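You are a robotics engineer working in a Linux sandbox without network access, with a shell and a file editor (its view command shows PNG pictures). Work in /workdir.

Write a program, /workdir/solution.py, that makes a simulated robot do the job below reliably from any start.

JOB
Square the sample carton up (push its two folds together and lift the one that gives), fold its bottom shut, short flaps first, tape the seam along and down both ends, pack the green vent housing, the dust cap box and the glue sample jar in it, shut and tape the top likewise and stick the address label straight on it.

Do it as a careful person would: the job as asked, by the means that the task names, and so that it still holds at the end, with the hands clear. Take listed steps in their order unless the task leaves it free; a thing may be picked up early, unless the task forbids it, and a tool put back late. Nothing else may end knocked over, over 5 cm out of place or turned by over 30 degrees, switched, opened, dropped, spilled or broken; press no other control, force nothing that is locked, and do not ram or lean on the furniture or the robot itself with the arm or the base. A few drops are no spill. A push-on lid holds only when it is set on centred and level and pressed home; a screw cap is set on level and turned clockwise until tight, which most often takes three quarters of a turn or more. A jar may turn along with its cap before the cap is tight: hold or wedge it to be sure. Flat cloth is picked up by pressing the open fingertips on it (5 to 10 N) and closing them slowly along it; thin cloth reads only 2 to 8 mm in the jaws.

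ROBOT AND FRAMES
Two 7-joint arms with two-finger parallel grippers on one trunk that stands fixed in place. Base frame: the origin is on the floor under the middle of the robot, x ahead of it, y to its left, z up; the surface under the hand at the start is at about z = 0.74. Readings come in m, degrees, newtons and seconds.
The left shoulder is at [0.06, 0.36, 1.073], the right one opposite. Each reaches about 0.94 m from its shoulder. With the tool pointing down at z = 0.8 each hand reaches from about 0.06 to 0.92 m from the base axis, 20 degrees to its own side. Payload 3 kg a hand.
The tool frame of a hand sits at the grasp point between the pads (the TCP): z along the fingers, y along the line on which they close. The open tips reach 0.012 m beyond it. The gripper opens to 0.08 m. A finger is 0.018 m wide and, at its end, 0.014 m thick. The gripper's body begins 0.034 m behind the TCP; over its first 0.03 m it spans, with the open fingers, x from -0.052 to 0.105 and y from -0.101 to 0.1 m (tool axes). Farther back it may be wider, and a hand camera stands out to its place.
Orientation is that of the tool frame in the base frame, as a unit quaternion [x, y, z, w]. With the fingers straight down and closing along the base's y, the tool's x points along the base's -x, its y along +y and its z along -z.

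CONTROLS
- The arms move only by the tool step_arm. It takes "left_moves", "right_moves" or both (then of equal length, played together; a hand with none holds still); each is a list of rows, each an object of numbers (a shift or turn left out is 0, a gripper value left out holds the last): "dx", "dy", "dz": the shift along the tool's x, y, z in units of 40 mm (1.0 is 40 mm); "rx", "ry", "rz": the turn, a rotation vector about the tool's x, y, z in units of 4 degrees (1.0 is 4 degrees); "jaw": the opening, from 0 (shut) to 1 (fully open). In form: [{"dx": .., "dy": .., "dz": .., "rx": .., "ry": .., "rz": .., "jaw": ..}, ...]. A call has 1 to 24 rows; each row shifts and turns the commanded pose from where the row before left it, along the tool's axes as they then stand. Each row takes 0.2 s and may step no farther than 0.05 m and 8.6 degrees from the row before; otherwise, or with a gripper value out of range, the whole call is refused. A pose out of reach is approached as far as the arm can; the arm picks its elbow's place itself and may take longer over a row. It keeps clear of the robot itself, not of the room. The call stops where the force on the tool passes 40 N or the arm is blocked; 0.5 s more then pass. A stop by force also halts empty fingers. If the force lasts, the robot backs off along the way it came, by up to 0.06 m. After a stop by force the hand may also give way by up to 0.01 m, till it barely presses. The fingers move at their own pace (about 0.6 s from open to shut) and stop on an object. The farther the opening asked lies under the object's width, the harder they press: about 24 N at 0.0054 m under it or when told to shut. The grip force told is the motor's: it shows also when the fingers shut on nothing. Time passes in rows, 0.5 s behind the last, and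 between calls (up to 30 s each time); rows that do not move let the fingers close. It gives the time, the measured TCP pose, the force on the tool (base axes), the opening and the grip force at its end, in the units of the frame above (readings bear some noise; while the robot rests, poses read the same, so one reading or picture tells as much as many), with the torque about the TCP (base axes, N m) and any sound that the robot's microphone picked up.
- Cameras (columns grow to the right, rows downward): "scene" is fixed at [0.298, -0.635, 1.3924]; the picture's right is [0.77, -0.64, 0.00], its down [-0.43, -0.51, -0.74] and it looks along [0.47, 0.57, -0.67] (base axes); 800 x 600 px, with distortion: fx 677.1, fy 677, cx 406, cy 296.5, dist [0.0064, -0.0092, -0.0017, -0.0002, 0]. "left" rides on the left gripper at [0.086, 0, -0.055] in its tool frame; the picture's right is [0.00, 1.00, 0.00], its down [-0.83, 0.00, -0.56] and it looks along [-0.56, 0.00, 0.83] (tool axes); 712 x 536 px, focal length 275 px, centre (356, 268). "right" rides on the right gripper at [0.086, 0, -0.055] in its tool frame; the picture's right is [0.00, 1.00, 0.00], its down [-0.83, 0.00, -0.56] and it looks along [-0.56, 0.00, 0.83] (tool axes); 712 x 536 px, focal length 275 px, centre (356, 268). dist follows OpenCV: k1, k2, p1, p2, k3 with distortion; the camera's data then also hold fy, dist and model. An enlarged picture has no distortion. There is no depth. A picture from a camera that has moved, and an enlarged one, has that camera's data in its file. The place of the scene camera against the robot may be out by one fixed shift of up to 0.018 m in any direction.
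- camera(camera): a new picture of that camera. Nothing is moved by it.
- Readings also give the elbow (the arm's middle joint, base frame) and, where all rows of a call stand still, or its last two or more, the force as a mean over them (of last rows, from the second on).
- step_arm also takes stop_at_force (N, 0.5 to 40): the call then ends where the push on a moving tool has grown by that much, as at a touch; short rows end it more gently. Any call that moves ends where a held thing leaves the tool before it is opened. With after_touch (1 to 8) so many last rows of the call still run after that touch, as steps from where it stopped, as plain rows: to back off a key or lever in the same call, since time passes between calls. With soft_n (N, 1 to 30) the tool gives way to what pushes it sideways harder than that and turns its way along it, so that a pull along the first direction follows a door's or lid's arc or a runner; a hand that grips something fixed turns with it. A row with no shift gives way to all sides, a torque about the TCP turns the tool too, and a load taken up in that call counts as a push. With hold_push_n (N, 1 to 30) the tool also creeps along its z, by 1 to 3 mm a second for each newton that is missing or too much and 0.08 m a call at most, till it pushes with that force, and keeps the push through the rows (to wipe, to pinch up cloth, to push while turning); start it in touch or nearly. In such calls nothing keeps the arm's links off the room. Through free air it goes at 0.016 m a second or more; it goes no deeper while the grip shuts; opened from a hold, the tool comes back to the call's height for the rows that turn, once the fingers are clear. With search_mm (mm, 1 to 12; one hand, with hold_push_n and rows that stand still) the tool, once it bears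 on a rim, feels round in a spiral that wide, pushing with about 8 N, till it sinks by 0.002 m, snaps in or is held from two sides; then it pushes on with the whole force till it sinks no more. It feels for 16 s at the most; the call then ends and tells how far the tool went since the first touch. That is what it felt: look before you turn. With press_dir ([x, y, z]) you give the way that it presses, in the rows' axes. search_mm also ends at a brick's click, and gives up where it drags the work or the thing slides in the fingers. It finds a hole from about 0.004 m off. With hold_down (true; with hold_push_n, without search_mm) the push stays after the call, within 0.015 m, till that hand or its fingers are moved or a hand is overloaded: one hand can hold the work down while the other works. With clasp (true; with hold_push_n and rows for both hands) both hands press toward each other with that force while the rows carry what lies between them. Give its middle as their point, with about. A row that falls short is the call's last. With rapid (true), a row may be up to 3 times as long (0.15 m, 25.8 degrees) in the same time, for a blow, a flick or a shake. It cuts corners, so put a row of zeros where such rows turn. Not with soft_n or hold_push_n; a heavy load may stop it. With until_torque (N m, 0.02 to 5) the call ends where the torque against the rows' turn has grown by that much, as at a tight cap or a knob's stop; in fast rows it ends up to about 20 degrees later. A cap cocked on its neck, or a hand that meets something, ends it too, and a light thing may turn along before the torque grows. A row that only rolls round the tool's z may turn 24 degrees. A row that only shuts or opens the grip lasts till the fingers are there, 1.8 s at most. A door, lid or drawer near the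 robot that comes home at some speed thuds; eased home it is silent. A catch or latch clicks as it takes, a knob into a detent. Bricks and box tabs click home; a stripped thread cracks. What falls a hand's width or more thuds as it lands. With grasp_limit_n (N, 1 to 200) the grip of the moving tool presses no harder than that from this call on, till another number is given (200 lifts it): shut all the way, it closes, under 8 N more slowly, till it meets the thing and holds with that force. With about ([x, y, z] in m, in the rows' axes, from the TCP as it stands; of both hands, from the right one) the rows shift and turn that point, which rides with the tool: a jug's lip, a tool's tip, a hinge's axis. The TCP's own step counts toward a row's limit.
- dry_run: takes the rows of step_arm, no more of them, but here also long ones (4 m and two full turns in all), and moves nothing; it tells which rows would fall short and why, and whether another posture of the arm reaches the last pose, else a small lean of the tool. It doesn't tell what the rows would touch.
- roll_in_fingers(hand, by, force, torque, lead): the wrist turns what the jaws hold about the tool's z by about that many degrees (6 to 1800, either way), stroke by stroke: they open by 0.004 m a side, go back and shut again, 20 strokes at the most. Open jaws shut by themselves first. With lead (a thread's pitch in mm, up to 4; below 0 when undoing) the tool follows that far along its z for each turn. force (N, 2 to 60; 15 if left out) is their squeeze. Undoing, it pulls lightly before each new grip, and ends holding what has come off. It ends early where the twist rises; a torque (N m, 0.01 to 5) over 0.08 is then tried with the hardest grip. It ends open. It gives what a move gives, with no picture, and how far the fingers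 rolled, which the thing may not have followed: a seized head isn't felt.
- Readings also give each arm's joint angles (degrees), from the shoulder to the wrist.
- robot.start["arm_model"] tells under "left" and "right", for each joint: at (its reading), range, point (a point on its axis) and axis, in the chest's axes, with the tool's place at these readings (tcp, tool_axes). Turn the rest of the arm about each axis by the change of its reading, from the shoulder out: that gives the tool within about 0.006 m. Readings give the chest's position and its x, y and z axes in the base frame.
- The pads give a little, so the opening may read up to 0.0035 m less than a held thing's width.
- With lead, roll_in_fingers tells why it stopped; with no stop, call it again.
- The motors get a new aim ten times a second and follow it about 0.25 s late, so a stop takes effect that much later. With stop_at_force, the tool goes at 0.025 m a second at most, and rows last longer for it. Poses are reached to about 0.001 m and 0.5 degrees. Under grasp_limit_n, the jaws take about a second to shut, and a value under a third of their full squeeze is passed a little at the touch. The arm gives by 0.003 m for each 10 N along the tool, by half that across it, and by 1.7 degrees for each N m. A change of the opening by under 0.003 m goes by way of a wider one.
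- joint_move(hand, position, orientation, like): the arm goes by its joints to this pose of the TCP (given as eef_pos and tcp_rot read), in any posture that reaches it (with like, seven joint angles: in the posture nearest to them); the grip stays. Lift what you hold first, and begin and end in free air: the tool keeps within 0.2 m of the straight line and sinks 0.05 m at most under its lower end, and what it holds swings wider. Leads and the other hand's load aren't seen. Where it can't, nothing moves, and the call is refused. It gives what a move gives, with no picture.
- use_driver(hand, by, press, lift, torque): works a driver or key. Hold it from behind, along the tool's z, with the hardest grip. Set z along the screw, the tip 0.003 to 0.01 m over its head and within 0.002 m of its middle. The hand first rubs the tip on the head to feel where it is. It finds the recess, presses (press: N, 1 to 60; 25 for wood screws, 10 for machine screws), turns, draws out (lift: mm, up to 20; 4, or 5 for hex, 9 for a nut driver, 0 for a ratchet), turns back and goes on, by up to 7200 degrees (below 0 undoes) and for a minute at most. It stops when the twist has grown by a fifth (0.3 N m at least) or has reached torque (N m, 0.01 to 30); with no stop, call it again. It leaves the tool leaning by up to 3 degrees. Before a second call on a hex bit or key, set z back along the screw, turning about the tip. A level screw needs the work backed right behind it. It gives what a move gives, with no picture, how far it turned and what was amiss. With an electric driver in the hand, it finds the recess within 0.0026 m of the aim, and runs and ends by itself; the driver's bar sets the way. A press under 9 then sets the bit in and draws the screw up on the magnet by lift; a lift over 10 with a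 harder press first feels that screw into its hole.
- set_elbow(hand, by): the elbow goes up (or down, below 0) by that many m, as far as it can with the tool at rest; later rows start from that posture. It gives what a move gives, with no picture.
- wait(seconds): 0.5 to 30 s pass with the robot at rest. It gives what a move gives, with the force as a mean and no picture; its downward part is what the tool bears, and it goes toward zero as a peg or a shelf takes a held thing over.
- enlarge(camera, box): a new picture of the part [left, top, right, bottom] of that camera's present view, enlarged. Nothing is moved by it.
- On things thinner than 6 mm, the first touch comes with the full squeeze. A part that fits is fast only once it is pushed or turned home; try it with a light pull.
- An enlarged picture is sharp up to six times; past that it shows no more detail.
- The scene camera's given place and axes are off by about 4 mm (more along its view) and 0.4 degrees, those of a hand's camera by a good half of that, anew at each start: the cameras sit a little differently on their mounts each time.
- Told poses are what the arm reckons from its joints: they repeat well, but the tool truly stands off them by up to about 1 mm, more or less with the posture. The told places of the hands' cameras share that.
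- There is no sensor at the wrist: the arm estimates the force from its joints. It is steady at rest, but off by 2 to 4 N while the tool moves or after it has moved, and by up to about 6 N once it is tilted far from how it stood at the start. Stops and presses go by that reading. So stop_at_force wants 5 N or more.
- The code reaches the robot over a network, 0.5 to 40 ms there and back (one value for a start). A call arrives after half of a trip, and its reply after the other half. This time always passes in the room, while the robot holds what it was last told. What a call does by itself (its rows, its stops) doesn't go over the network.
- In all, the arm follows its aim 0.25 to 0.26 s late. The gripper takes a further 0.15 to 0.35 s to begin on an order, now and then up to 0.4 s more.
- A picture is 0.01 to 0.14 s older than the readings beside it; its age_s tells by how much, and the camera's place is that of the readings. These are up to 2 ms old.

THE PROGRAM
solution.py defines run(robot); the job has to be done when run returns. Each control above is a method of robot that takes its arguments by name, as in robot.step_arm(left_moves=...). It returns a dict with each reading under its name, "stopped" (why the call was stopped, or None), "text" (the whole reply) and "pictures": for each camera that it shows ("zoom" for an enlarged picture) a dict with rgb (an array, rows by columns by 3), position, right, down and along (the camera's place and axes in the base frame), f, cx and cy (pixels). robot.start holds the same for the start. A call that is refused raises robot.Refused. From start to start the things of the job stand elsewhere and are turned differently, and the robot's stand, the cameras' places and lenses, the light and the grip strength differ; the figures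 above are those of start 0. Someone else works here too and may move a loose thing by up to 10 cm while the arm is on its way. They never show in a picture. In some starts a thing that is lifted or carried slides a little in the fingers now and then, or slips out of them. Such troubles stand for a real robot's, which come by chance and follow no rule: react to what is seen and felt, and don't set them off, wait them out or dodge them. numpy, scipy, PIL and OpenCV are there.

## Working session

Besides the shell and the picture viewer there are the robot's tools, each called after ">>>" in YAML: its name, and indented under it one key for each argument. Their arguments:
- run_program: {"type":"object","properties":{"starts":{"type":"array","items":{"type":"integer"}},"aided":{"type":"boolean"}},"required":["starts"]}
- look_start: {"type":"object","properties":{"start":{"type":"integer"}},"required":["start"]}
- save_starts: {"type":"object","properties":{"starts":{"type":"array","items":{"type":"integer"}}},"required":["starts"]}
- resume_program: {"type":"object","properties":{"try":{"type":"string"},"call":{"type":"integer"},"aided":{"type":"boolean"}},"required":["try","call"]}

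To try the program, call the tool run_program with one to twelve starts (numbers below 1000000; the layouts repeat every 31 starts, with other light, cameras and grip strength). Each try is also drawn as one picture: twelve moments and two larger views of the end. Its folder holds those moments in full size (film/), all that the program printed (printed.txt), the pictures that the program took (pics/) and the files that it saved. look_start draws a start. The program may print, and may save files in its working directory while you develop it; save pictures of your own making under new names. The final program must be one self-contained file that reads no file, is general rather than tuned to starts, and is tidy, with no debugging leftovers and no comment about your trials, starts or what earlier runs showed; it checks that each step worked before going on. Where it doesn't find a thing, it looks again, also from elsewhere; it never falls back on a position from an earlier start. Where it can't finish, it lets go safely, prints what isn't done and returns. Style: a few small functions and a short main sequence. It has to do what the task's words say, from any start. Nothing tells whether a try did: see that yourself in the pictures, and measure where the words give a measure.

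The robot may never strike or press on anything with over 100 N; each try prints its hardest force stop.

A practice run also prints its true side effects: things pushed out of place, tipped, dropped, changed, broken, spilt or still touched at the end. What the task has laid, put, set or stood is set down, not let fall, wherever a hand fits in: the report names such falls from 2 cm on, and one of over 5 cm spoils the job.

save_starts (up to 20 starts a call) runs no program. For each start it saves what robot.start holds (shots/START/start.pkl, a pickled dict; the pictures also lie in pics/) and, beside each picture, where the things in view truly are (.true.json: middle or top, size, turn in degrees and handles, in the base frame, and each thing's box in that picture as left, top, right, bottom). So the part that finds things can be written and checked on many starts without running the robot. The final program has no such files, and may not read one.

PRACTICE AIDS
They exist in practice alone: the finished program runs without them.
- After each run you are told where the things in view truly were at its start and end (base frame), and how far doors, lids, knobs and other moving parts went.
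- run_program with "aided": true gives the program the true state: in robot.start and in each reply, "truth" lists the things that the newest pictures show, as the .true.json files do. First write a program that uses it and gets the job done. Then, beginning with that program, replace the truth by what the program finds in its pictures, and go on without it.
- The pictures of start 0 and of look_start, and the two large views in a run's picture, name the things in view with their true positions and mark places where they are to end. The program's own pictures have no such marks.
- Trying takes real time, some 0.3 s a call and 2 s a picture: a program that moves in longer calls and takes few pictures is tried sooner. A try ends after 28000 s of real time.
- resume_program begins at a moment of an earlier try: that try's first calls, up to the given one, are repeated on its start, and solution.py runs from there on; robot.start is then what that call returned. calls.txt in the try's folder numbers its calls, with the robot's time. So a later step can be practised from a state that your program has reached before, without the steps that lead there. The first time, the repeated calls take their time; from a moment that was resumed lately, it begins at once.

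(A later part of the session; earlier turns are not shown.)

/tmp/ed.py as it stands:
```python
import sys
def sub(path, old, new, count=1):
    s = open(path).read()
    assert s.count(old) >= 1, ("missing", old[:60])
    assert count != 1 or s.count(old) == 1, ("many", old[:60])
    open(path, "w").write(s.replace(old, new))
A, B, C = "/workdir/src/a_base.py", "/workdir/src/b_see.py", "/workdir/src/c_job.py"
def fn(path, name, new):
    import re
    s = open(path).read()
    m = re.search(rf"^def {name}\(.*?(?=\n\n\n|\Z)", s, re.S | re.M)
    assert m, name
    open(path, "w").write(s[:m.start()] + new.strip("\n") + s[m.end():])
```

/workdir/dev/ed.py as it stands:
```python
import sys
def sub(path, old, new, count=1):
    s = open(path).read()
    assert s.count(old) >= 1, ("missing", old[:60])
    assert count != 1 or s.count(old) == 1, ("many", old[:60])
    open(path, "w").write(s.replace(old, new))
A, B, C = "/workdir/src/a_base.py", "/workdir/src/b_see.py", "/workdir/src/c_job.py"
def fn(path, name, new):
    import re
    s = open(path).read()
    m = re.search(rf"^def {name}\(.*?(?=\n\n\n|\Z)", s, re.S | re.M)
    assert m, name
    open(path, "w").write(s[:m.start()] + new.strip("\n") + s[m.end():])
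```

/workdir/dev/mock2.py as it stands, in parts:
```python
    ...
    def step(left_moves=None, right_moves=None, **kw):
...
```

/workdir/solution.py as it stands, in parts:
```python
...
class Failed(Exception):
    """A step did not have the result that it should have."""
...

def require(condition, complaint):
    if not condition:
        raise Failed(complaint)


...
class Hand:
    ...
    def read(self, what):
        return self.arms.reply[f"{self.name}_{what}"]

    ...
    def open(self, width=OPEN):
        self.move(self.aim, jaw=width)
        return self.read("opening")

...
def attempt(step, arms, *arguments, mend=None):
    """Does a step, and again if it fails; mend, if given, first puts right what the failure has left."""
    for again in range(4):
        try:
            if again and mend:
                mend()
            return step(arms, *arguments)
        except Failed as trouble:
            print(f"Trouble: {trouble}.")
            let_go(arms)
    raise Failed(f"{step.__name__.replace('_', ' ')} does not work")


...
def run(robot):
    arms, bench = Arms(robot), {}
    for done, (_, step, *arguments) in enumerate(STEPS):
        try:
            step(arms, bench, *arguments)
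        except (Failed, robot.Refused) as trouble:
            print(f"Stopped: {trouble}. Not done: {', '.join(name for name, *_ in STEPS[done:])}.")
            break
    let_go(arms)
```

```bash
cd /workdir && W=200 ./lg 108 114 | sed 's/| c\[.*t[-0-9?,]*//' ; grep -n "put_gun_back" runs/096*/log.txt | tail -8 | sed -E 's/ q\([^)]*\)//g; s/\| c.*//' | cut -c1-150; grep -h -B1 "TROUBLE.*held thing" runs/0[5-9]*/log.txt | grep -A1 "^#.*\(put_gun_back\|withdraw\)" | sed -E 's/ q\([^)]*\)//g; s/\| c.*//' | cut -c1-100; sed -n '108,114p' runs/096*/calls.txt; grep -o " g [0-9]*" runs/096*/log.txt | head -2
```

```text
#108 273s tape_near_end R[407,-76,1025] e0,1,-1 F-5,0,-6 o23.2 aim 129.8,-42.0,50,-3 felt [123.7 -36.8] rot 0.45 len 184.1 g 27
#109 274s tape_near_end R[422,-81,1036] e0,1,-1 F-5,0,-7 o23.3 aim 129.8,-42.0,44,-4 felt [121.5 -36.4] rot 0.60 len 184.1 g 26
   ! 110 tape_near_end heard: snap
#110 275s tape_near_end R[432,-85,1044] e-1,0,1 F-5,-1,-4 o23.6 aim 129.8,-42.0,40,-4 felt [121.  -35.6] rot 0.49 len 184.1 g 26
#111 278s tape_near_end R[400,-74,1044] e0,0,0 F-1,-2,-7 o22.9 aim 165.0,-42.0,40 felt [164.  -41.5] rot -0.37 len 184.1 g 26
#112 280s withdraw R[610,-342,1149] e0,1,1 F-1,-2,-4 o21.9  g[628,-346,1104 -51 90]
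   ! 113 put_gun_back stopped in row 9 (right hand): the held thing left the tool; the commanded pose is now the measured one
#113 283s put_gun_back R[707,-400,1000] e0,0,0 F0,-4,-3 o0.0 
   TROUBLE stopped in row 9 (right hand): the held thing left the tool; the commanded pose is now the measured one
#114 283s open L[629,-86,939] e1,0,12 F0,0,3 
204:#204 475s put_gun_back<tape_seam R[794,-626,869] e0,0,-1 F0,-2,-2 o54.9 
429:#432 941s withdraw<put_gun_back R[606,-346,1070] e1,1,2 F-2,-3,-7 o21.9 
430:#433 946s put_gun_back<tape_seam R[644,-546,822] e0,-1,1 F-1,0,-6 o21.9 
431:#434 948s put_gun_back<tape_seam R[795,-624,824] e0,-1,3 F-2,-1,-5 o21.9 
432:#435 949s put_gun_back<tape_seam R[796,-625,786] e1,-1,3 F-2,-1,-3 o22.0 
433:#436 951s put_gun_back<tape_seam R[796,-625,774] e1,-1,4 F1,-1,-1 o21.9 
434:#437 952s open<put_gun_back R[796,-625,773] e1,-1,3 F2,0,-1 o54.9 
435:#438 953s put_gun_back<tape_seam R[795,-623,872] e0,1,2 F0,-2,-2 o54.9 
#455 928s put_gun_back<tape_seam R[804,-624,871] e-1,0,1 F-1,0,0 o54.9 
   TROUBLE stopped in row 2 (right hand): the held thing left the tool; the commanded pose is now th
--
#158 362s put_gun_back<tape_seam R[719,-639,868] e-1,0,-2 F-1,0,1 o54.9 
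   TROUBLE stopped in row 18 (right hand): the held thing left the tool; the commanded pose is now t
--
#679 1495s put_gun_back<tape_seam R[790,-610,870] e1,0,0 F-1,1,0 o55.0 
   TROUBLE stopped in row 2 (right hand): the held thing left the tool; the commanded pose is now th
--
#158 316s put_gun_back<tape_seam R[716,-688,870] e0,0,0 F-2,2,-1 o55.0 
   TROUBLE stopped in row 1 (right hand): the held thing left the tool; the commanded pose is now th
--
#113 283s put_gun_back<tape_seam R[707,-400,1000] e0,0,0 F0,-4,-3 o0.0 
   TROUBLE stopped in row 9 (right hand): the held thing left the tool; the commanded pose is now th
108 272.8 s step_arm
109 274.1 s step_arm
110 275.2 s step_arm
111 277.6 s step_arm
112 280.5 s step_arm
113 282.7 s step_arm
114 283.4 s step_arm
 g 26
 g 26
```

```bash
cd /workdir && python3 - <<'E'
exec(open('/workdir/dev/ed.py').read())
sub(A,'''def require(condition, complaint):''','''class GivenUp(Exception):
    """A step has failed time after time."""


def require(condition, complaint):''')
sub(C,"for again in range(4):","for again in range(6):")
sub(C,'''raise Failed(f"{step.__name__''','''raise GivenUp(f"{step.__name__''')
sub(C,"except (Failed, robot.Refused) as trouble:","except (Failed, GivenUp, robot.Refused) as trouble:")
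E
./fin; mkdir -p bak/097 && cp -r src solution.py bak/097/; diff bak/095/solution.py solution.py
```

```text
 1587  9142 72466 solution.py
137a138,141
> class GivenUp(Exception):
>     """A step has failed time after time."""
> 
> 
1552c1556
<     for again in range(4):
---
>     for again in range(6):
1560c1564
<     raise Failed(f"{step.__name__.replace('_', ' ')} does not work")
---
>     raise GivenUp(f"{step.__name__.replace('_', ' ')} does not work")
1580c1584
<         except (Failed, robot.Refused) as trouble:
---
>         except (Failed, GivenUp, robot.Refused) as trouble:
```

>>> run_program:
  starts: [247,248,249,250,251,252,253,254,255,256,257,258]

```text
start 247: the program ran to its end; ended at 777 s after 348 calls; force stops 0; side effects: none; picture: runs/097_start247/film.png
truly, at the start (base frame, m): sample carton middle [0.716, -0.231, 0.742], turned -75.0 degrees; green vent housing middle [0.597, 0.045, 0.755], turned 101.0 degrees; sample carton inside top [0.673, -0.242, 0.823], turned -75.0 degrees; dust cap box middle [0.622, 0.172, 0.758], turned -31.0 degrees; glue sample jar middle [0.641, -0.059, 0.762], turned 84.0 degrees; address label middle [0.885, 0.102, 0.815], turned -79.0 degrees; sample carton front bottom flap middle [0.627, -0.254, 0.742], turned to 0.0 degrees (shut 90.0, open 0.0); sample carton left bottom flap middle [0.621, -0.215, 0.748], turned to 0.0 degrees (shut 90.0, open 0.0); sample carton back bottom flap middle [0.669, -0.409, 0.751], turned to 0.0 degrees (shut 90.0, open 0.0); sample carton right bottom flap middle [0.683, -0.447, 0.745], turned to -0.0 degrees (shut 90.0, open 0.0); sample carton left wall middle [0.705, -0.192, 0.748], turned to 2.0 degrees (shut 90.0, open 0.0);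 sample carton back wall middle [0.757, -0.385, 0.751], turned to 178.0 degrees (shut 90.0, open 0.0); sample carton right wall middle [0.767, -0.424, 0.745], turned to 2.0 degrees (shut 90.0, open 0.0)
truly, at the end (base frame, m): sample carton middle [0.615, -0.235, 0.792], turned 159.0 degrees; address label middle [0.637, -0.116, 0.845], turned -110.0 degrees; red tape gun middle [0.747, -0.637, 0.769], turned 3.0 degrees; sample carton front top flap middle [0.629, -0.197, 0.843], turned to 90.1 degrees (shut 90.0, open 0.0)
truly, parts that move: sample carton front bottom flap turns from 90 (shut) to 0 (open) degrees: 0 at the start, 0 to 90.3 on the way, 90 at the end; sample carton left bottom flap turns from 90 (shut) to 0 (open) degrees: 0 at the start, -7.4 to 144.7 on the way, 89.7 at the end; sample carton back bottom flap turns from 90 (shut) to 0 (open) degrees: 0 at the start, 0 to 90.3 on the way, 90 at the end; sample carton right bottom flap turns from 90 (shut) to 0 (open) degrees: -0 at the start, -7.8 to 148.4 on the way, 89.7 at the end; sample carton left wall turns from 90 (shut) to 0 (open) degrees: 2 at the start, 2 to 130.9 on the way, 89.8 at the end; sample carton back wall turns from 90 (shut) to 0 (open) degrees: 178 at the start, 49.1 to 178 on the way, 90.2 at the end; sample carton right wall turns from 90 (shut) to 0 (open) degrees: 2 at the start, 2 to 130.9 on the way, 89.8 at the end; sample carton back top flap turns from 90 (shut) to 0 (open) degrees: 0 at the start, -86.8 to 90.3 on the way, 90.3 at the end

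start 248: the program ran to its end; ended at 1062 s after 485 calls; force stops 0; side effects: none; picture: runs/097_start248/film.png
truly, at the start (base frame, m): sample carton middle [0.687, -0.116, 0.742], turned -81.0 degrees; green vent housing middle [0.735, 0.186, 0.755], turned 8.0 degrees; sample carton inside top [0.643, -0.123, 0.823], turned -81.0 degrees; dust cap box middle [0.666, 0.298, 0.758], turned 162.0 degrees; glue sample jar middle [0.674, 0.067, 0.762], turned 147.0 degrees; address label middle [0.888, 0.16, 0.815], turned -78.0 degrees; sample carton back bottom flap middle [0.621, -0.288, 0.751], turned to 0.0 degrees (shut 90.0, open 0.0); sample carton right bottom flap middle [0.631, -0.328, 0.745], turned to -0.0 degrees (shut 90.0, open 0.0); sample carton back wall middle [0.711, -0.274, 0.751], turned to 178.0 degrees (shut 90.0, open 0.0); sample carton right wall middle [0.718, -0.314, 0.745], turned to 2.0 degrees (shut 90.0, open 0.0); sample carton front bottom flap middle [0.596, -0.131, 0.742], turned to 0.0 degrees (shut 90.0, open 0.0); sample carton left bottom flap middle [0.594, -0.09, 0.748], turned to 0.0 degrees (shut 90.0, open 0.0); sample carton back top flap middle [0.802, -0.26, 0.751], turned to 0.0 degrees (shut 90.0, open 0.0); sample carton right top flap middle [0.804, -0.3, 0.745], turned to -0.0 degrees (shut 90.0, open 0.0); sample carton left wall middle [0.68, -0.077, 0.748], turned to 2.0 degrees (shut 90.0, open 0.0); red tape gun middle [0.726, -0.526, 0.769], turned 8.0 degrees
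truly, at the end (base frame, m): sample carton middle [0.613, -0.236, 0.792], turned 159.0 degrees; address label middle [0.641, -0.121, 0.845], turned -111.0 degrees; red tape gun middle [0.738, -0.519, 0.769], turned 10.0 degrees; sample carton front top flap middle [0.627, -0.198, 0.843], turned to 90.2 degrees (shut 90.0, open 0.0)
truly, parts that move: sample carton back bottom flap turns from 90 (shut) to 0 (open) degrees: 0 at the start, -1.3 to 90.3 on the way, 90 at the end; sample carton right bottom flap turns from 90 (shut) to 0 (open) degrees: -0 at the start, -7.8 to 145.4 on the way, 89.7 at the end; sample carton back wall turns from 90 (shut) to 0 (open) degrees: 178 at the start, 48.9 to 178 on the way, 90.5 at the end; sample carton right wall turns from 90 (shut) to 0 (open) degrees: 2 at the start, 2 to 131.1 on the way, 89.5 at the end; sample carton front bottom flap turns from 90 (shut) to 0 (open) degrees: 0 at the start, -1.4 to 90.3 on the way, 90 at the end; sample carton left bottom flap turns from 90 (shut) to 0 (open) degrees: 0 at the start, -7.6 to 143 on the way, 89.7 at the end; sample carton back top flap turns from 90 (shut) to 0 (open) degrees: 0 at the start, -85.6 to 90.3 on the way, 90.3 at the end; sample carton right top flap turns from 90 (shut) to 0 (open) degrees: -0 at the start, -7.5 to 138.9 on the way, 90 at the end
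Trouble: the tape gun is not in the fingers.
Trouble: stopped in row 21 (right hand): the held thing left the tool; the commanded pose is now the measured one.

start 249: the program ran to its end; ended at 770 s after 350 calls; force stops 0; side effects: none; picture: runs/097_start249/film.png
truly, at the start (base frame, m): sample carton middle [0.685, -0.221, 0.742], turned -98.0 degrees; green vent housing middle [0.614, -0.007, 0.755], turned 123.0 degrees; sample carton inside top [0.641, -0.214, 0.823], turned -98.0 degrees; dust cap box middle [0.693, 0.135, 0.758], turned -78.0 degrees; glue sample jar middle [0.745, -0.044, 0.762], turned 81.0 degrees; address label middle [0.889, 0.071, 0.815], turned -102.0 degrees; sample carton back bottom flap middle [0.573, -0.366, 0.751], turned to 0.0 degrees (shut 90.0, open 0.0); sample carton back wall middle [0.663, -0.379, 0.751], turned to 178.0 degrees (shut 90.0, open 0.0); sample carton right bottom flap middle [0.571, -0.407, 0.745], turned to -0.0 degrees (shut 90.0, open 0.0); sample carton right wall middle [0.657, -0.419, 0.745], turned to 2.0 degrees (shut 90.0, open 0.0); sample carton front bottom flap middle [0.595, -0.208, 0.742], turned to 0.0 degrees (shut 90.0, open 0.0); sample carton back top flap middle [0.753, -0.392, 0.751], turned to 0.0 degrees (shut 90.0, open 0.0); sample carton left bottom flap middle [0.604, -0.169, 0.748], turned to 0.0 degrees (shut 90.0, open 0.0); sample carton right top flap middle [0.744, -0.431, 0.745], turned to -0.0 degrees (shut 90.0, open 0.0); sample carton left wall middle [0.691, -0.181, 0.748], turned to 2.0 degrees (shut 90.0, open 0.0); label feeder middle [0.914, 0.066, 0.777], turned -102.0 degrees
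truly, at the end (base frame, m): sample carton middle [0.615, -0.235, 0.792], turned 159.0 degrees; address label middle [0.636, -0.116, 0.845], turned -112.0 degrees; red tape gun middle [0.747, -0.643, 0.769], turned 16.0 degrees; sample carton front top flap middle [0.63, -0.197, 0.843], turned to 90.2 degrees (shut 90.0, open 0.0)
truly, parts that move: sample carton back bottom flap turns from 90 (shut) to 0 (open) degrees: 0 at the start, 0 to 90.3 on the way, 90 at the end; sample carton back wall turns from 90 (shut) to 0 (open) degrees: 178 at the start, 49.1 to 178 on the way, 90.4 at the end; sample carton right bottom flap turns from 90 (shut) to 0 (open) degrees: -0 at the start, -7.9 to 148.5 on the way, 89.7 at the end; sample carton right wall turns from 90 (shut) to 0 (open) degrees: 2 at the start, 2 to 130.9 on the way, 89.6 at the end; sample carton front bottom flap turns from 90 (shut) to 0 (open) degrees: 0 at the start, 0 to 90.3 on the way, 90 at the end; sample carton back top flap turns from 90 (shut) to 0 (open) degrees: 0 at the start, -86.2 to 90.3 on the way, 90.3 at the end; sample carton left bottom flap turns from 90 (shut) to 0 (open) degrees: 0 at the start, -7.8 to 146.2 on the way, 89.7 at the end; sample carton right top flap turns from 90 (shut) to 0 (open) degrees: -0 at the start, -7.8 to 138.9 on the way, 90 at the end

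start 250: the program ran to its end; ended at 842 s after 381 calls; force stops 0; side effects: none; picture: runs/097_start250/film.png
truly, at the start (base frame, m): sample carton middle [0.677, -0.231, 0.742], turned -64.0 degrees; green vent housing middle [0.605, 0.016, 0.755], turned 62.0 degrees; sample carton inside top [0.637, -0.251, 0.823], turned -64.0 degrees; dust cap box middle [0.684, 0.141, 0.758], turned 8.0 degrees; glue sample jar middle [0.706, -0.003, 0.762], turned 80.0 degrees; address label middle [0.891, -0.01, 0.815], turned -57.0 degrees; sample carton left bottom flap middle [0.581, -0.234, 0.748], turned to 0.0 degrees (shut 90.0, open 0.0); sample carton front bottom flap middle [0.595, -0.272, 0.742], turned to 0.0 degrees (shut 90.0, open 0.0); sample carton back bottom flap middle [0.666, -0.415, 0.751], turned to 0.0 degrees (shut 90.0, open 0.0); sample carton left wall middle [0.659, -0.195, 0.748], turned to 2.0 degrees (shut 90.0, open 0.0); label feeder middle [0.913, 0.004, 0.777], turned -57.0 degrees; sample carton right bottom flap middle [0.687, -0.449, 0.745], turned to -0.0 degrees (shut 90.0, open 0.0); sample carton back wall middle [0.748, -0.374, 0.751], turned to 178.0 degrees (shut 90.0, open 0.0); sample carton left top flap middle [0.737, -0.156, 0.748], turned to 0.0 degrees (shut 90.0, open 0.0); sample carton right wall middle [0.766, -0.411, 0.745], turned to 2.0 degrees (shut 90.0, open 0.0); sample carton front top flap middle [0.759, -0.191, 0.742], turned to 0.0 degrees (shut 90.0, open 0.0)
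truly, at the end (base frame, m): sample carton middle [0.613, -0.237, 0.792], turned 159.0 degrees; address label middle [0.637, -0.115, 0.845], turned -111.0 degrees; sample carton front top flap middle [0.628, -0.199, 0.843], turned to 90.1 degrees (shut 90.0, open 0.0)
truly, parts that move: sample carton left bottom flap turns from 90 (shut) to 0 (open) degrees: 0 at the start, -7.5 to 146.9 on the way, 89.7 at the end; sample carton front bottom flap turns from 90 (shut) to 0 (open) degrees: 0 at the start, 0 to 90.3 on the way, 90 at the end; sample carton back bottom flap turns from 90 (shut) to 0 (open) degrees: 0 at the start, 0 to 90.3 on the way, 90 at the end; sample carton left wall turns from 90 (shut) to 0 (open) degrees: 2 at the start, 2 to 130.9 on the way, 89.6 at the end; sample carton right bottom flap turns from 90 (shut) to 0 (open) degrees: -0 at the start, -8.1 to 146.3 on the way, 89.7 at the end; sample carton back wall turns from 90 (shut) to 0 (open) degrees: 178 at the start, 49.1 to 178 on the way, 90.4 at the end; sample carton left top flap turns from 90 (shut) to 0 (open) degrees: 0 at the start, -8 to 149.4 on the way, 90.1 at the end; sample carton right wall turns from 90 (shut) to 0 (open) degrees: 2 at the start, 2 to 130.9 on the way, 89.6 at the end
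Trouble: stopped in row 7 (left hand): the held thing left the tool; the commanded pose is now the measured one.

start 251: the program ran to its end; ended at 1033 s after 477 calls; force stops 0; side effects: none; picture: runs/097_start251/film.png
truly, at the start (base frame, m): sample carton middle [0.674, -0.219, 0.742], turned -83.0 degrees; green vent housing middle [0.757, -0.021, 0.755], turned -141.0 degrees; sample carton inside top [0.629, -0.224, 0.823], turned -83.0 degrees; dust cap box middle [0.732, 0.163, 0.758], turned -107.0 degrees; glue sample jar middle [0.613, 0.22, 0.762], turned 107.0 degrees; address label middle [0.915, 0.064, 0.815], turned -96.0 degrees; sample carton front bottom flap middle [0.583, -0.23, 0.742], turned to 0.0 degrees (shut 90.0, open 0.0); sample carton left bottom flap middle [0.582, -0.189, 0.748], turned to 0.0 degrees (shut 90.0, open 0.0); sample carton back bottom flap middle [0.602, -0.388, 0.751], turned to 0.0 degrees (shut 90.0, open 0.0); sample carton left wall middle [0.669, -0.179, 0.748], turned to 2.0 degrees (shut 90.0, open 0.0); sample carton back wall middle [0.692, -0.378, 0.751], turned to 178.0 degrees (shut 90.0, open 0.0); sample carton right bottom flap middle [0.61, -0.428, 0.745], turned to -0.0 degrees (shut 90.0, open 0.0); sample carton right wall middle [0.697, -0.418, 0.745], turned to 2.0 degrees (shut 90.0, open 0.0); sample carton left top flap middle [0.756, -0.169, 0.748], turned to 0.0 degrees (shut 90.0, open 0.0); sample carton front top flap middle [0.764, -0.208, 0.742], turned to 0.0 degrees (shut 90.0, open 0.0); sample carton back top flap middle [0.783, -0.367, 0.751], turned to 0.0 degrees (shut 90.0, open 0.0)
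truly, at the end (base frame, m): sample carton middle [0.616, -0.241, 0.792], turned 160.0 degrees; address label middle [0.635, -0.123, 0.845], turned -109.0 degrees; sample carton front top flap middle [0.63, -0.203, 0.843], turned to 90.2 degrees (shut 90.0, open 0.0)
truly, parts that move: sample carton front bottom flap turns from 90 (shut) to 0 (open) degrees: 0 at the start, 0 to 90.3 on the way, 90 at the end; sample carton left bottom flap turns from 90 (shut) to 0 (open) degrees: 0 at the start, -7.8 to 144.5 on the way, 89.7 at the end; sample carton back bottom flap turns from 90 (shut) to 0 (open) degrees: 0 at the start, 0 to 90.3 on the way, 90 at the end; sample carton left wall turns from 90 (shut) to 0 (open) degrees: 2 at the start, 2 to 131.3 on the way, 89.2 at the end; sample carton back wall turns from 90 (shut) to 0 (open) degrees: 178 at the start, 48.7 to 178 on the way, 90.8 at the end; sample carton right bottom flap turns from 90 (shut) to 0 (open) degrees: -0 at the start, -8 to 147.2 on the way, 89.7 at the end; sample carton right wall turns from 90 (shut) to 0 (open) degrees: 2 at the start, 2 to 131.3 on the way, 89.2 at the end; sample carton left top flap turns from 90 (shut) to 0 (open) degrees: 0 at the start, -7.6 to 148.4 on the way, 90 at the end
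Trouble: the tape gun is not in the fingers.
Trouble: stopped in row 24 (right hand): the held thing left the tool; the commanded pose is now the measured one.

start 252: the program ran to its end; ended at 763 s after 337 calls; force stops 0; side effects: none; picture: runs/097_start252/film.png
truly, at the start (base frame, m): sample carton middle [0.73, -0.19, 0.742], turned -90.0 degrees; green vent housing middle [0.619, 0.158, 0.755], turned 58.0 degrees; sample carton inside top [0.685, -0.19, 0.823], turned -90.0 degrees; dust cap box middle [0.758, 0.193, 0.758], turned -18.0 degrees; glue sample jar middle [0.719, -0.031, 0.762], turned -55.0 degrees; address label middle [0.86, 0.06, 0.815], turned -90.0 degrees; sample carton back bottom flap middle [0.639, -0.35, 0.751], turned to 0.0 degrees (shut 90.0, open 0.0); sample carton front bottom flap middle [0.639, -0.19, 0.742], turned to 0.0 degrees (shut 90.0, open 0.0); sample carton right bottom flap middle [0.642, -0.39, 0.745], turned to -0.0 degrees (shut 90.0, open 0.0); label feeder middle [0.886, 0.06, 0.777], turned -90.0 degrees; sample carton left bottom flap middle [0.643, -0.15, 0.748], turned to 0.0 degrees (shut 90.0, open 0.0); sample carton back wall middle [0.73, -0.35, 0.751], turned to 178.0 degrees (shut 90.0, open 0.0); sample carton right wall middle [0.73, -0.391, 0.745], turned to 2.0 degrees (shut 90.0, open 0.0); sample carton left wall middle [0.73, -0.15, 0.748], turned to 2.0 degrees (shut 90.0, open 0.0)
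truly, at the end (base frame, m): sample carton middle [0.614, -0.242, 0.792], turned 159.0 degrees; address label middle [0.635, -0.122, 0.845], turned -110.0 degrees; red tape gun middle [0.759, -0.616, 0.769], turned 11.0 degrees; sample carton front top flap middle [0.628, -0.204, 0.843], turned to 90.1 degrees (shut 90.0, open 0.0)
truly, parts that move: sample carton back bottom flap turns from 90 (shut) to 0 (open) degrees: 0 at the start, 0 to 90.3 on the way, 90 at the end; sample carton front bottom flap turns from 90 (shut) to 0 (open) degrees: 0 at the start, 0 to 90.3 on the way, 90 at the end; sample carton right bottom flap turns from 90 (shut) to 0 (open) degrees: -0 at the start, -7.3 to 146.7 on the way, 89.7 at the end; sample carton left bottom flap turns from 90 (shut) to 0 (open) degrees: 0 at the start, -8 to 147 on the way, 89.7 at the end; sample carton back wall turns from 90 (shut) to 0 (open) degrees: 178 at the start, 49.3 to 178 on the way, 90.7 at the end; sample carton right wall turns from 90 (shut) to 0 (open) degrees: 2 at the start, 2 to 130.7 on the way, 89.3 at the end; sample carton left wall turns from 90 (shut) to 0 (open) degrees: 2 at the start, 2 to 130.7 on the way, 89.3 at the end; sample carton back top flap turns from 90 (shut) to 0 (open) degrees: 0 at the start, -86.5 to 90.3 on the way, 90.3 at the end

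start 253: the program ran to its end; ended at 780 s after 348 calls; force stops 0; side effects: none; picture: runs/097_start253/film.png
truly, at the start (base frame, m): sample carton middle [0.682, -0.164, 0.742], turned -91.0 degrees; green vent housing middle [0.62, 0.231, 0.755], turned -77.0 degrees; sample carton inside top [0.637, -0.163, 0.823], turned -91.0 degrees; dust cap box middle [0.634, 0.074, 0.758], turned -125.0 degrees; glue sample jar middle [0.737, 0.013, 0.762], turned 121.0 degrees; address label middle [0.867, 0.176, 0.815], turned -101.0 degrees; sample carton back bottom flap middle [0.587, -0.322, 0.751], turned to 0.0 degrees (shut 90.0, open 0.0); sample carton back wall middle [0.678, -0.324, 0.751], turned to 178.0 degrees (shut 90.0, open 0.0); sample carton back top flap middle [0.77, -0.326, 0.751], turned to 0.0 degrees (shut 90.0, open 0.0); sample carton front bottom flap middle [0.591, -0.162, 0.742], turned to 0.0 degrees (shut 90.0, open 0.0); sample carton left bottom flap middle [0.595, -0.122, 0.748], turned to 0.0 degrees (shut 90.0, open 0.0); sample carton left wall middle [0.683, -0.124, 0.748], turned to 2.0 degrees (shut 90.0, open 0.0); label feeder middle [0.892, 0.172, 0.777], turned -101.0 degrees; sample carton front top flap middle [0.773, -0.166, 0.742], turned to 0.0 degrees (shut 90.0, open 0.0); red tape gun middle [0.769, -0.538, 0.769], turned 30.0 degrees; sample carton left top flap middle [0.77, -0.126, 0.748], turned to 0.0 degrees (shut 90.0, open 0.0)
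truly, at the end (base frame, m): sample carton middle [0.613, -0.239, 0.792], turned 160.0 degrees; address label middle [0.64, -0.123, 0.845], turned -111.0 degrees; red tape gun middle [0.774, -0.533, 0.769], turned 31.0 degrees; sample carton front top flap middle [0.627, -0.201, 0.843], turned to 90.2 degrees (shut 90.0, open 0.0)
truly, parts that move: sample carton back bottom flap turns from 90 (shut) to 0 (open) degrees: 0 at the start, 0 to 90.3 on the way, 90 at the end; sample carton back wall turns from 90 (shut) to 0 (open) degrees: 178 at the start, 49.3 to 178 on the way, 90.7 at the end; sample carton back top flap turns from 90 (shut) to 0 (open) degrees: 0 at the start, -86.6 to 90.3 on the way, 90.3 at the end; sample carton front bottom flap turns from 90 (shut) to 0 (open) degrees: 0 at the start, 0 to 90.3 on the way, 90 at the end; sample carton left bottom flap turns from 90 (shut) to 0 (open) degrees: 0 at the start, -7.7 to 144.3 on the way, 89.7 at the end; sample carton left wall turns from 90 (shut) to 0 (open) degrees: 2 at the start, 2 to 130.7 on the way, 89.3 at the end; sample carton front top flap turns from 90 (shut) to 0 (open) degrees: 0 at the start, -87.6 to 90.3 on the way, 90.2 at the end; sample carton left top flap turns from 90 (shut) to 0 (open) degrees: 0 at the start, -8 to 150.1 on the way, 90.4 at the end

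start 254: the program ran to its end; ended at 764 s after 342 calls; force stops 0; side effects: none; picture: runs/097_start254/film.png
truly, at the start (base frame, m): sample carton middle [0.73, -0.19, 0.742], turned -90.0 degrees; green vent housing middle [0.613, 0.167, 0.755], turned -53.0 degrees; sample carton inside top [0.685, -0.19, 0.823], turned -90.0 degrees; dust cap box middle [0.622, 0.051, 0.758], turned 28.0 degrees; glue sample jar middle [0.728, 0.115, 0.762], turned -151.0 degrees; address label middle [0.86, 0.06, 0.815], turned -90.0 degrees; sample carton back bottom flap middle [0.639, -0.35, 0.751], turned to 0.0 degrees (shut 90.0, open 0.0); sample carton right bottom flap middle [0.642, -0.39, 0.745], turned to -0.0 degrees (shut 90.0, open 0.0); sample carton front bottom flap middle [0.639, -0.19, 0.742], turned to 0.0 degrees (shut 90.0, open 0.0); sample carton left bottom flap middle [0.643, -0.15, 0.748], turned to 0.0 degrees (shut 90.0, open 0.0); sample carton back wall middle [0.73, -0.35, 0.751], turned to 178.0 degrees (shut 90.0, open 0.0); sample carton right wall middle [0.73, -0.391, 0.745], turned to 2.0 degrees (shut 90.0, open 0.0); sample carton left wall middle [0.73, -0.15, 0.748], turned to 2.0 degrees (shut 90.0, open 0.0)
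truly, at the end (base frame, m): sample carton middle [0.614, -0.237, 0.792], turned 159.0 degrees; address label middle [0.635, -0.118, 0.845], turned -111.0 degrees; red tape gun middle [0.762, -0.612, 0.769], turned 11.0 degrees; sample carton front top flap middle [0.628, -0.199, 0.843], turned to 90.2 degrees (shut 90.0, open 0.0)
truly, parts that move: sample carton back bottom flap turns from 90 (shut) to 0 (open) degrees: 0 at the start, 0 to 90.3 on the way, 90 at the end; sample carton right bottom flap turns from 90 (shut) to 0 (open) degrees: -0 at the start, -8.1 to 147.8 on the way, 89.7 at the end; sample carton front bottom flap turns from 90 (shut) to 0 (open) degrees: 0 at the start, 0 to 90.3 on the way, 90 at the end; sample carton left bottom flap turns from 90 (shut) to 0 (open) degrees: 0 at the start, -7.9 to 146.7 on the way, 89.7 at the end; sample carton back wall turns from 90 (shut) to 0 (open) degrees: 178 at the start, 49.3 to 178 on the way, 90.6 at the end; sample carton right wall turns from 90 (shut) to 0 (open) degrees: 2 at the start, 2 to 130.7 on the way, 89.4 at the end; sample carton left wall turns from 90 (shut) to 0 (open) degrees: 2 at the start, 2 to 130.7 on the way, 89.4 at the end; sample carton back top flap turns from 90 (shut) to 0 (open) degrees: 0 at the start, -86.7 to 90.3 on the way, 90.3 at the end

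start 255: the program ran to its end; ended at 809 s after 367 calls; force stops 0; side effects: none; picture: runs/097_start255/film.png
truly, at the start (base frame, m): sample carton middle [0.657, -0.166, 0.742], turned -80.0 degrees; green vent housing middle [0.616, 0.042, 0.755], turned -82.0 degrees; sample carton inside top [0.613, -0.174, 0.823], turned -80.0 degrees; dust cap box middle [0.704, 0.152, 0.758], turned 12.0 degrees; glue sample jar middle [0.753, 0.03, 0.762], turned 27.0 degrees; address label middle [0.907, 0.106, 0.815], turned -121.0 degrees; sample carton front bottom flap middle [0.567, -0.182, 0.742], turned to 0.0 degrees (shut 90.0, open 0.0); sample carton back bottom flap middle [0.595, -0.339, 0.751], turned to 0.0 degrees (shut 90.0, open 0.0); sample carton left bottom flap middle [0.564, -0.142, 0.748], turned to 0.0 degrees (shut 90.0, open 0.0); sample carton right bottom flap middle [0.606, -0.378, 0.745], turned to -0.0 degrees (shut 90.0, open 0.0); sample carton back wall middle [0.685, -0.323, 0.751], turned to 178.0 degrees (shut 90.0, open 0.0); sample carton left wall middle [0.65, -0.126, 0.748], turned to 2.0 degrees (shut 90.0, open 0.0); sample carton right wall middle [0.692, -0.363, 0.745], turned to 2.0 degrees (shut 90.0, open 0.0); sample carton left top flap middle [0.737, -0.111, 0.748], turned to 0.0 degrees (shut 90.0, open 0.0); sample carton front top flap middle [0.747, -0.15, 0.742], turned to 0.0 degrees (shut 90.0, open 0.0); sample carton back top flap middle [0.775, -0.308, 0.751], turned to 0.0 degrees (shut 90.0, open 0.0)
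truly, at the end (base frame, m): sample carton middle [0.612, -0.238, 0.792], turned 158.0 degrees; address label middle [0.634, -0.122, 0.845], turned -111.0 degrees; red tape gun middle [0.756, -0.523, 0.769], turned 24.0 degrees; sample carton front top flap middle [0.627, -0.2, 0.843], turned to 90.2 degrees (shut 90.0, open 0.0)
truly, parts that move: sample carton front bottom flap turns from 90 (shut) to 0 (open) degrees: 0 at the start, 0 to 90.3 on the way, 90 at the end; sample carton back bottom flap turns from 90 (shut) to 0 (open) degrees: 0 at the start, 0 to 90.3 on the way, 90 at the end; sample carton left bottom flap turns from 90 (shut) to 0 (open) degrees: 0 at the start, -7.7 to 148.6 on the way, 89.7 at the end; sample carton right bottom flap turns from 90 (shut) to 0 (open) degrees: -0 at the start, -7.6 to 147.7 on the way, 89.7 at the end; sample carton back wall turns from 90 (shut) to 0 (open) degrees: 178 at the start, 48.9 to 178 on the way, 90.6 at the end; sample carton left wall turns from 90 (shut) to 0 (open) degrees: 2 at the start, 2 to 131.1 on the way, 89.4 at the end; sample carton right wall turns from 90 (shut) to 0 (open) degrees: 2 at the start, 2 to 131.1 on the way, 89.4 at the end; sample carton left top flap turns from 90 (shut) to 0 (open) degrees: 0 at the start, -8 to 148.6 on the way, 90 at the end

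start 256: the program ran to its end; ended at 832 s after 389 calls; force stops 0; side effects: none; picture: runs/097_start256/film.png
truly, at the start (base frame, m): sample carton middle [0.709, -0.164, 0.742], turned -74.0 degrees; green vent housing middle [0.631, 0.029, 0.755], turned -174.0 degrees; sample carton inside top [0.666, -0.176, 0.823], turned -74.0 degrees; dust cap box middle [0.643, 0.22, 0.758], turned 141.0 degrees; glue sample jar middle [0.779, 0.025, 0.762], turned 28.0 degrees; address label middle [0.766, 0.184, 0.815], turned -101.0 degrees; sample carton left bottom flap middle [0.614, -0.149, 0.748], turned to 0.0 degrees (shut 90.0, open 0.0); sample carton front bottom flap middle [0.621, -0.189, 0.742], turned to 0.0 degrees (shut 90.0, open 0.0); sample carton left wall middle [0.698, -0.125, 0.748], turned to 2.0 degrees (shut 90.0, open 0.0); sample carton back bottom flap middle [0.664, -0.343, 0.751], turned to 0.0 degrees (shut 90.0, open 0.0); label feeder middle [0.792, 0.179, 0.777], turned -101.0 degrees; sample carton right bottom flap middle [0.678, -0.38, 0.745], turned to -0.0 degrees (shut 90.0, open 0.0); sample carton back wall middle [0.752, -0.318, 0.751], turned to 178.0 degrees (shut 90.0, open 0.0); sample carton left top flap middle [0.782, -0.102, 0.748], turned to 0.0 degrees (shut 90.0, open 0.0); sample carton front top flap middle [0.797, -0.14, 0.742], turned to 0.0 degrees (shut 90.0, open 0.0); sample carton right wall middle [0.763, -0.357, 0.745], turned to 2.0 degrees (shut 90.0, open 0.0)
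truly, at the end (base frame, m): sample carton middle [0.611, -0.237, 0.792], turned 158.0 degrees; address label middle [0.641, -0.12, 0.845], turned -112.0 degrees; sample carton front top flap middle [0.626, -0.199, 0.843], turned to 90.1 degrees (shut 90.0, open 0.0); red tape gun middle [0.837, -0.575, 0.769], turned -2.0 degrees
truly, parts that move: sample carton left bottom flap turns from 90 (shut) to 0 (open) degrees: 0 at the start, -7.7 to 145.3 on the way, 89.7 at the end; sample carton front bottom flap turns from 90 (shut) to 0 (open) degrees: 0 at the start, 0 to 90.3 on the way, 90 at the end; sample carton left wall turns from 90 (shut) to 0 (open) degrees: 2 at the start, 2 to 134.1 on the way, 89.5 at the end; sample carton back bottom flap turns from 90 (shut) to 0 (open) degrees: 0 at the start, 0 to 90.3 on the way, 90 at the end; sample carton right bottom flap turns from 90 (shut) to 0 (open) degrees: -0 at the start, -7.9 to 146.8 on the way, 89.7 at the end; sample carton back wall turns from 90 (shut) to 0 (open) degrees: 178 at the start, 45.9 to 178 on the way, 90.5 at the end; sample carton left top flap turns from 90 (shut) to 0 (open) degrees: 0 at the start, -7.5 to 148.5 on the way, 90 at the end; sample carton front top flap turns from 90 (shut) to 0 (open) degrees: 0 at the start, -88 to 90.3 on the way, 90.1 at the end
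Trouble: stopped in row 8 (left hand): the held thing left the tool; the commanded pose is now the measured one.

start 257: the program ran to its end; ended at 984 s after 469 calls; force stops 0; side effects: none; picture: runs/097_start257/film.png
truly, at the start (base frame, m): sample carton middle [0.743, -0.2, 0.742], turned -78.0 degrees; green vent housing middle [0.625, 0.165, 0.755], turned -152.0 degrees; sample carton inside top [0.699, -0.209, 0.823], turned -78.0 degrees; dust cap box middle [0.816, 0.268, 0.758], turned 66.0 degrees; glue sample jar middle [0.634, 0.039, 0.762], turned 71.0 degrees; address label middle [0.82, 0.044, 0.815], turned -80.0 degrees; sample carton front bottom flap middle [0.653, -0.219, 0.742], turned to 0.0 degrees (shut 90.0, open 0.0); sample carton left bottom flap middle [0.649, -0.179, 0.748], turned to 0.0 degrees (shut 90.0, open 0.0); sample carton back bottom flap middle [0.686, -0.375, 0.751], turned to 0.0 degrees (shut 90.0, open 0.0); sample carton right bottom flap middle [0.698, -0.414, 0.745], turned to -0.0 degrees (shut 90.0, open 0.0); sample carton left wall middle [0.735, -0.161, 0.748], turned to 2.0 degrees (shut 90.0, open 0.0); label feeder middle [0.846, 0.049, 0.777], turned -80.0 degrees; sample carton back wall middle [0.776, -0.356, 0.751], turned to 178.0 degrees (shut 90.0, open 0.0); sample carton right wall middle [0.784, -0.396, 0.745], turned to 2.0 degrees (shut 90.0, open 0.0)
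truly, at the end (base frame, m): sample carton middle [0.614, -0.239, 0.792], turned 159.0 degrees; address label middle [0.634, -0.123, 0.845], turned -111.0 degrees; sample carton front top flap middle [0.628, -0.201, 0.843], turned to 90.2 degrees (shut 90.0, open 0.0)
truly, parts that move: sample carton front bottom flap turns from 90 (shut) to 0 (open) degrees: 0 at the start, -1.5 to 90.3 on the way, 90 at the end; sample carton left bottom flap turns from 90 (shut) to 0 (open) degrees: 0 at the start, -7.6 to 149.7 on the way, 89.7 at the end; sample carton back bottom flap turns from 90 (shut) to 0 (open) degrees: 0 at the start, -1.5 to 90.3 on the way, 90 at the end; sample carton right bottom flap turns from 90 (shut) to 0 (open) degrees: -0 at the start, -7.5 to 145.7 on the way, 89.7 at the end; sample carton left wall turns from 90 (shut) to 0 (open) degrees: 2 at the start, 2 to 131.2 on the way, 89.2 at the end; sample carton back wall turns from 90 (shut) to 0 (open) degrees: 178 at the start, 48.8 to 178 on the way, 90.8 at the end; sample carton right wall turns from 90 (shut) to 0 (open) degrees: 2 at the start, 2 to 131.2 on the way, 89.2 at the end; sample carton back top flap turns from 90 (shut) to 0 (open) degrees: 0 at the start, -87.5 to 90.3 on the way, 90.3 at the end
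Trouble: stopped in row 12 (left hand): the held thing left the tool; the commanded pose is now the measured one.
Trouble: stopped in row 9 (left hand): the held thing left the tool; the commanded pose is now the measured one.
Trouble: stopped in row 10 (left hand): the held thing left the tool; the commanded pose is now the measured one.
Trouble: stopped in row 12 (left hand): the held thing left the tool; the commanded pose is now the measured one.

start 258: the program ran to its end; ended at 784 s after 353 calls; force stops 0; side effects: none; picture: runs/097_start258/film.png
truly, at the start (base frame, m): sample carton middle [0.73, -0.14, 0.742], turned -90.0 degrees; green vent housing middle [0.597, 0.074, 0.755], turned 50.0 degrees; sample carton inside top [0.685, -0.14, 0.823], turned -90.0 degrees; dust cap box middle [0.662, 0.222, 0.758], turned -145.0 degrees; glue sample jar middle [0.755, 0.127, 0.762], turned 84.0 degrees; address label middle [0.86, 0.11, 0.815], turned -90.0 degrees; sample carton back bottom flap middle [0.639, -0.3, 0.751], turned to 0.0 degrees (shut 90.0, open 0.0); sample carton right bottom flap middle [0.642, -0.34, 0.745], turned to -0.0 degrees (shut 90.0, open 0.0); sample carton back wall middle [0.73, -0.3, 0.751], turned to 178.0 degrees (shut 90.0, open 0.0); sample carton right wall middle [0.73, -0.341, 0.745], turned to 2.0 degrees (shut 90.0, open 0.0); sample carton front bottom flap middle [0.639, -0.14, 0.742], turned to 0.0 degrees (shut 90.0, open 0.0); sample carton left bottom flap middle [0.643, -0.1, 0.748], turned to 0.0 degrees (shut 90.0, open 0.0); sample carton back top flap middle [0.821, -0.3, 0.751], turned to 0.0 degrees (shut 90.0, open 0.0); sample carton left wall middle [0.73,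 -0.1, 0.748], turned to 2.0 degrees (shut 90.0, open 0.0); sample carton right top flap middle [0.817, -0.34, 0.745], turned to -0.0 degrees (shut 90.0, open 0.0); sample carton front top flap middle [0.821, -0.14, 0.742], turned to 0.0 degrees (shut 90.0, open 0.0)
truly, at the end (base frame, m): sample carton middle [0.615, -0.237, 0.792], turned 159.0 degrees; address label middle [0.633, -0.12, 0.845], turned -110.0 degrees; red tape gun middle [0.768, -0.56, 0.769], turned 11.0 degrees; sample carton front top flap middle [0.63, -0.199, 0.843], turned to 90.2 degrees (shut 90.0, open 0.0)
truly, parts that move: sample carton back bottom flap turns from 90 (shut) to 0 (open) degrees: 0 at the start, 0 to 90.3 on the way, 90 at the end; sample carton right bottom flap turns from 90 (shut) to 0 (open) degrees: -0 at the start, -7.8 to 147.3 on the way, 89.7 at the end; sample carton back wall turns from 90 (shut) to 0 (open) degrees: 178 at the start, 49 to 178 on the way, 90.4 at the end; sample carton right wall turns from 90 (shut) to 0 (open) degrees: 2 at the start, 2 to 131 on the way, 89.6 at the end; sample carton front bottom flap turns from 90 (shut) to 0 (open) degrees: 0 at the start, 0 to 90.3 on the way, 90 at the end; sample carton left bottom flap turns from 90 (shut) to 0 (open) degrees: 0 at the start, -7.7 to 145.7 on the way, 89.7 at the end; sample carton back top flap turns from 90 (shut) to 0 (open) degrees: 0 at the start, -86.7 to 90.3 on the way, 90.3 at the end; sample carton left wall turns from 90 (shut) to 0 (open) degrees: 2 at the start, 2 to 131 on the way, 89.6 at the end
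```

```bash
cd /workdir; ./ends 097; python3 -c "
import cv2;im=cv2.imread('v/m.jpg');cv2.imwrite('v/e.jpg',cv2.resize(im,None,fx=.6,fy=.6,interpolation=cv2.INTER_AREA))"; ./tails 097
```

```text
(no output)
```

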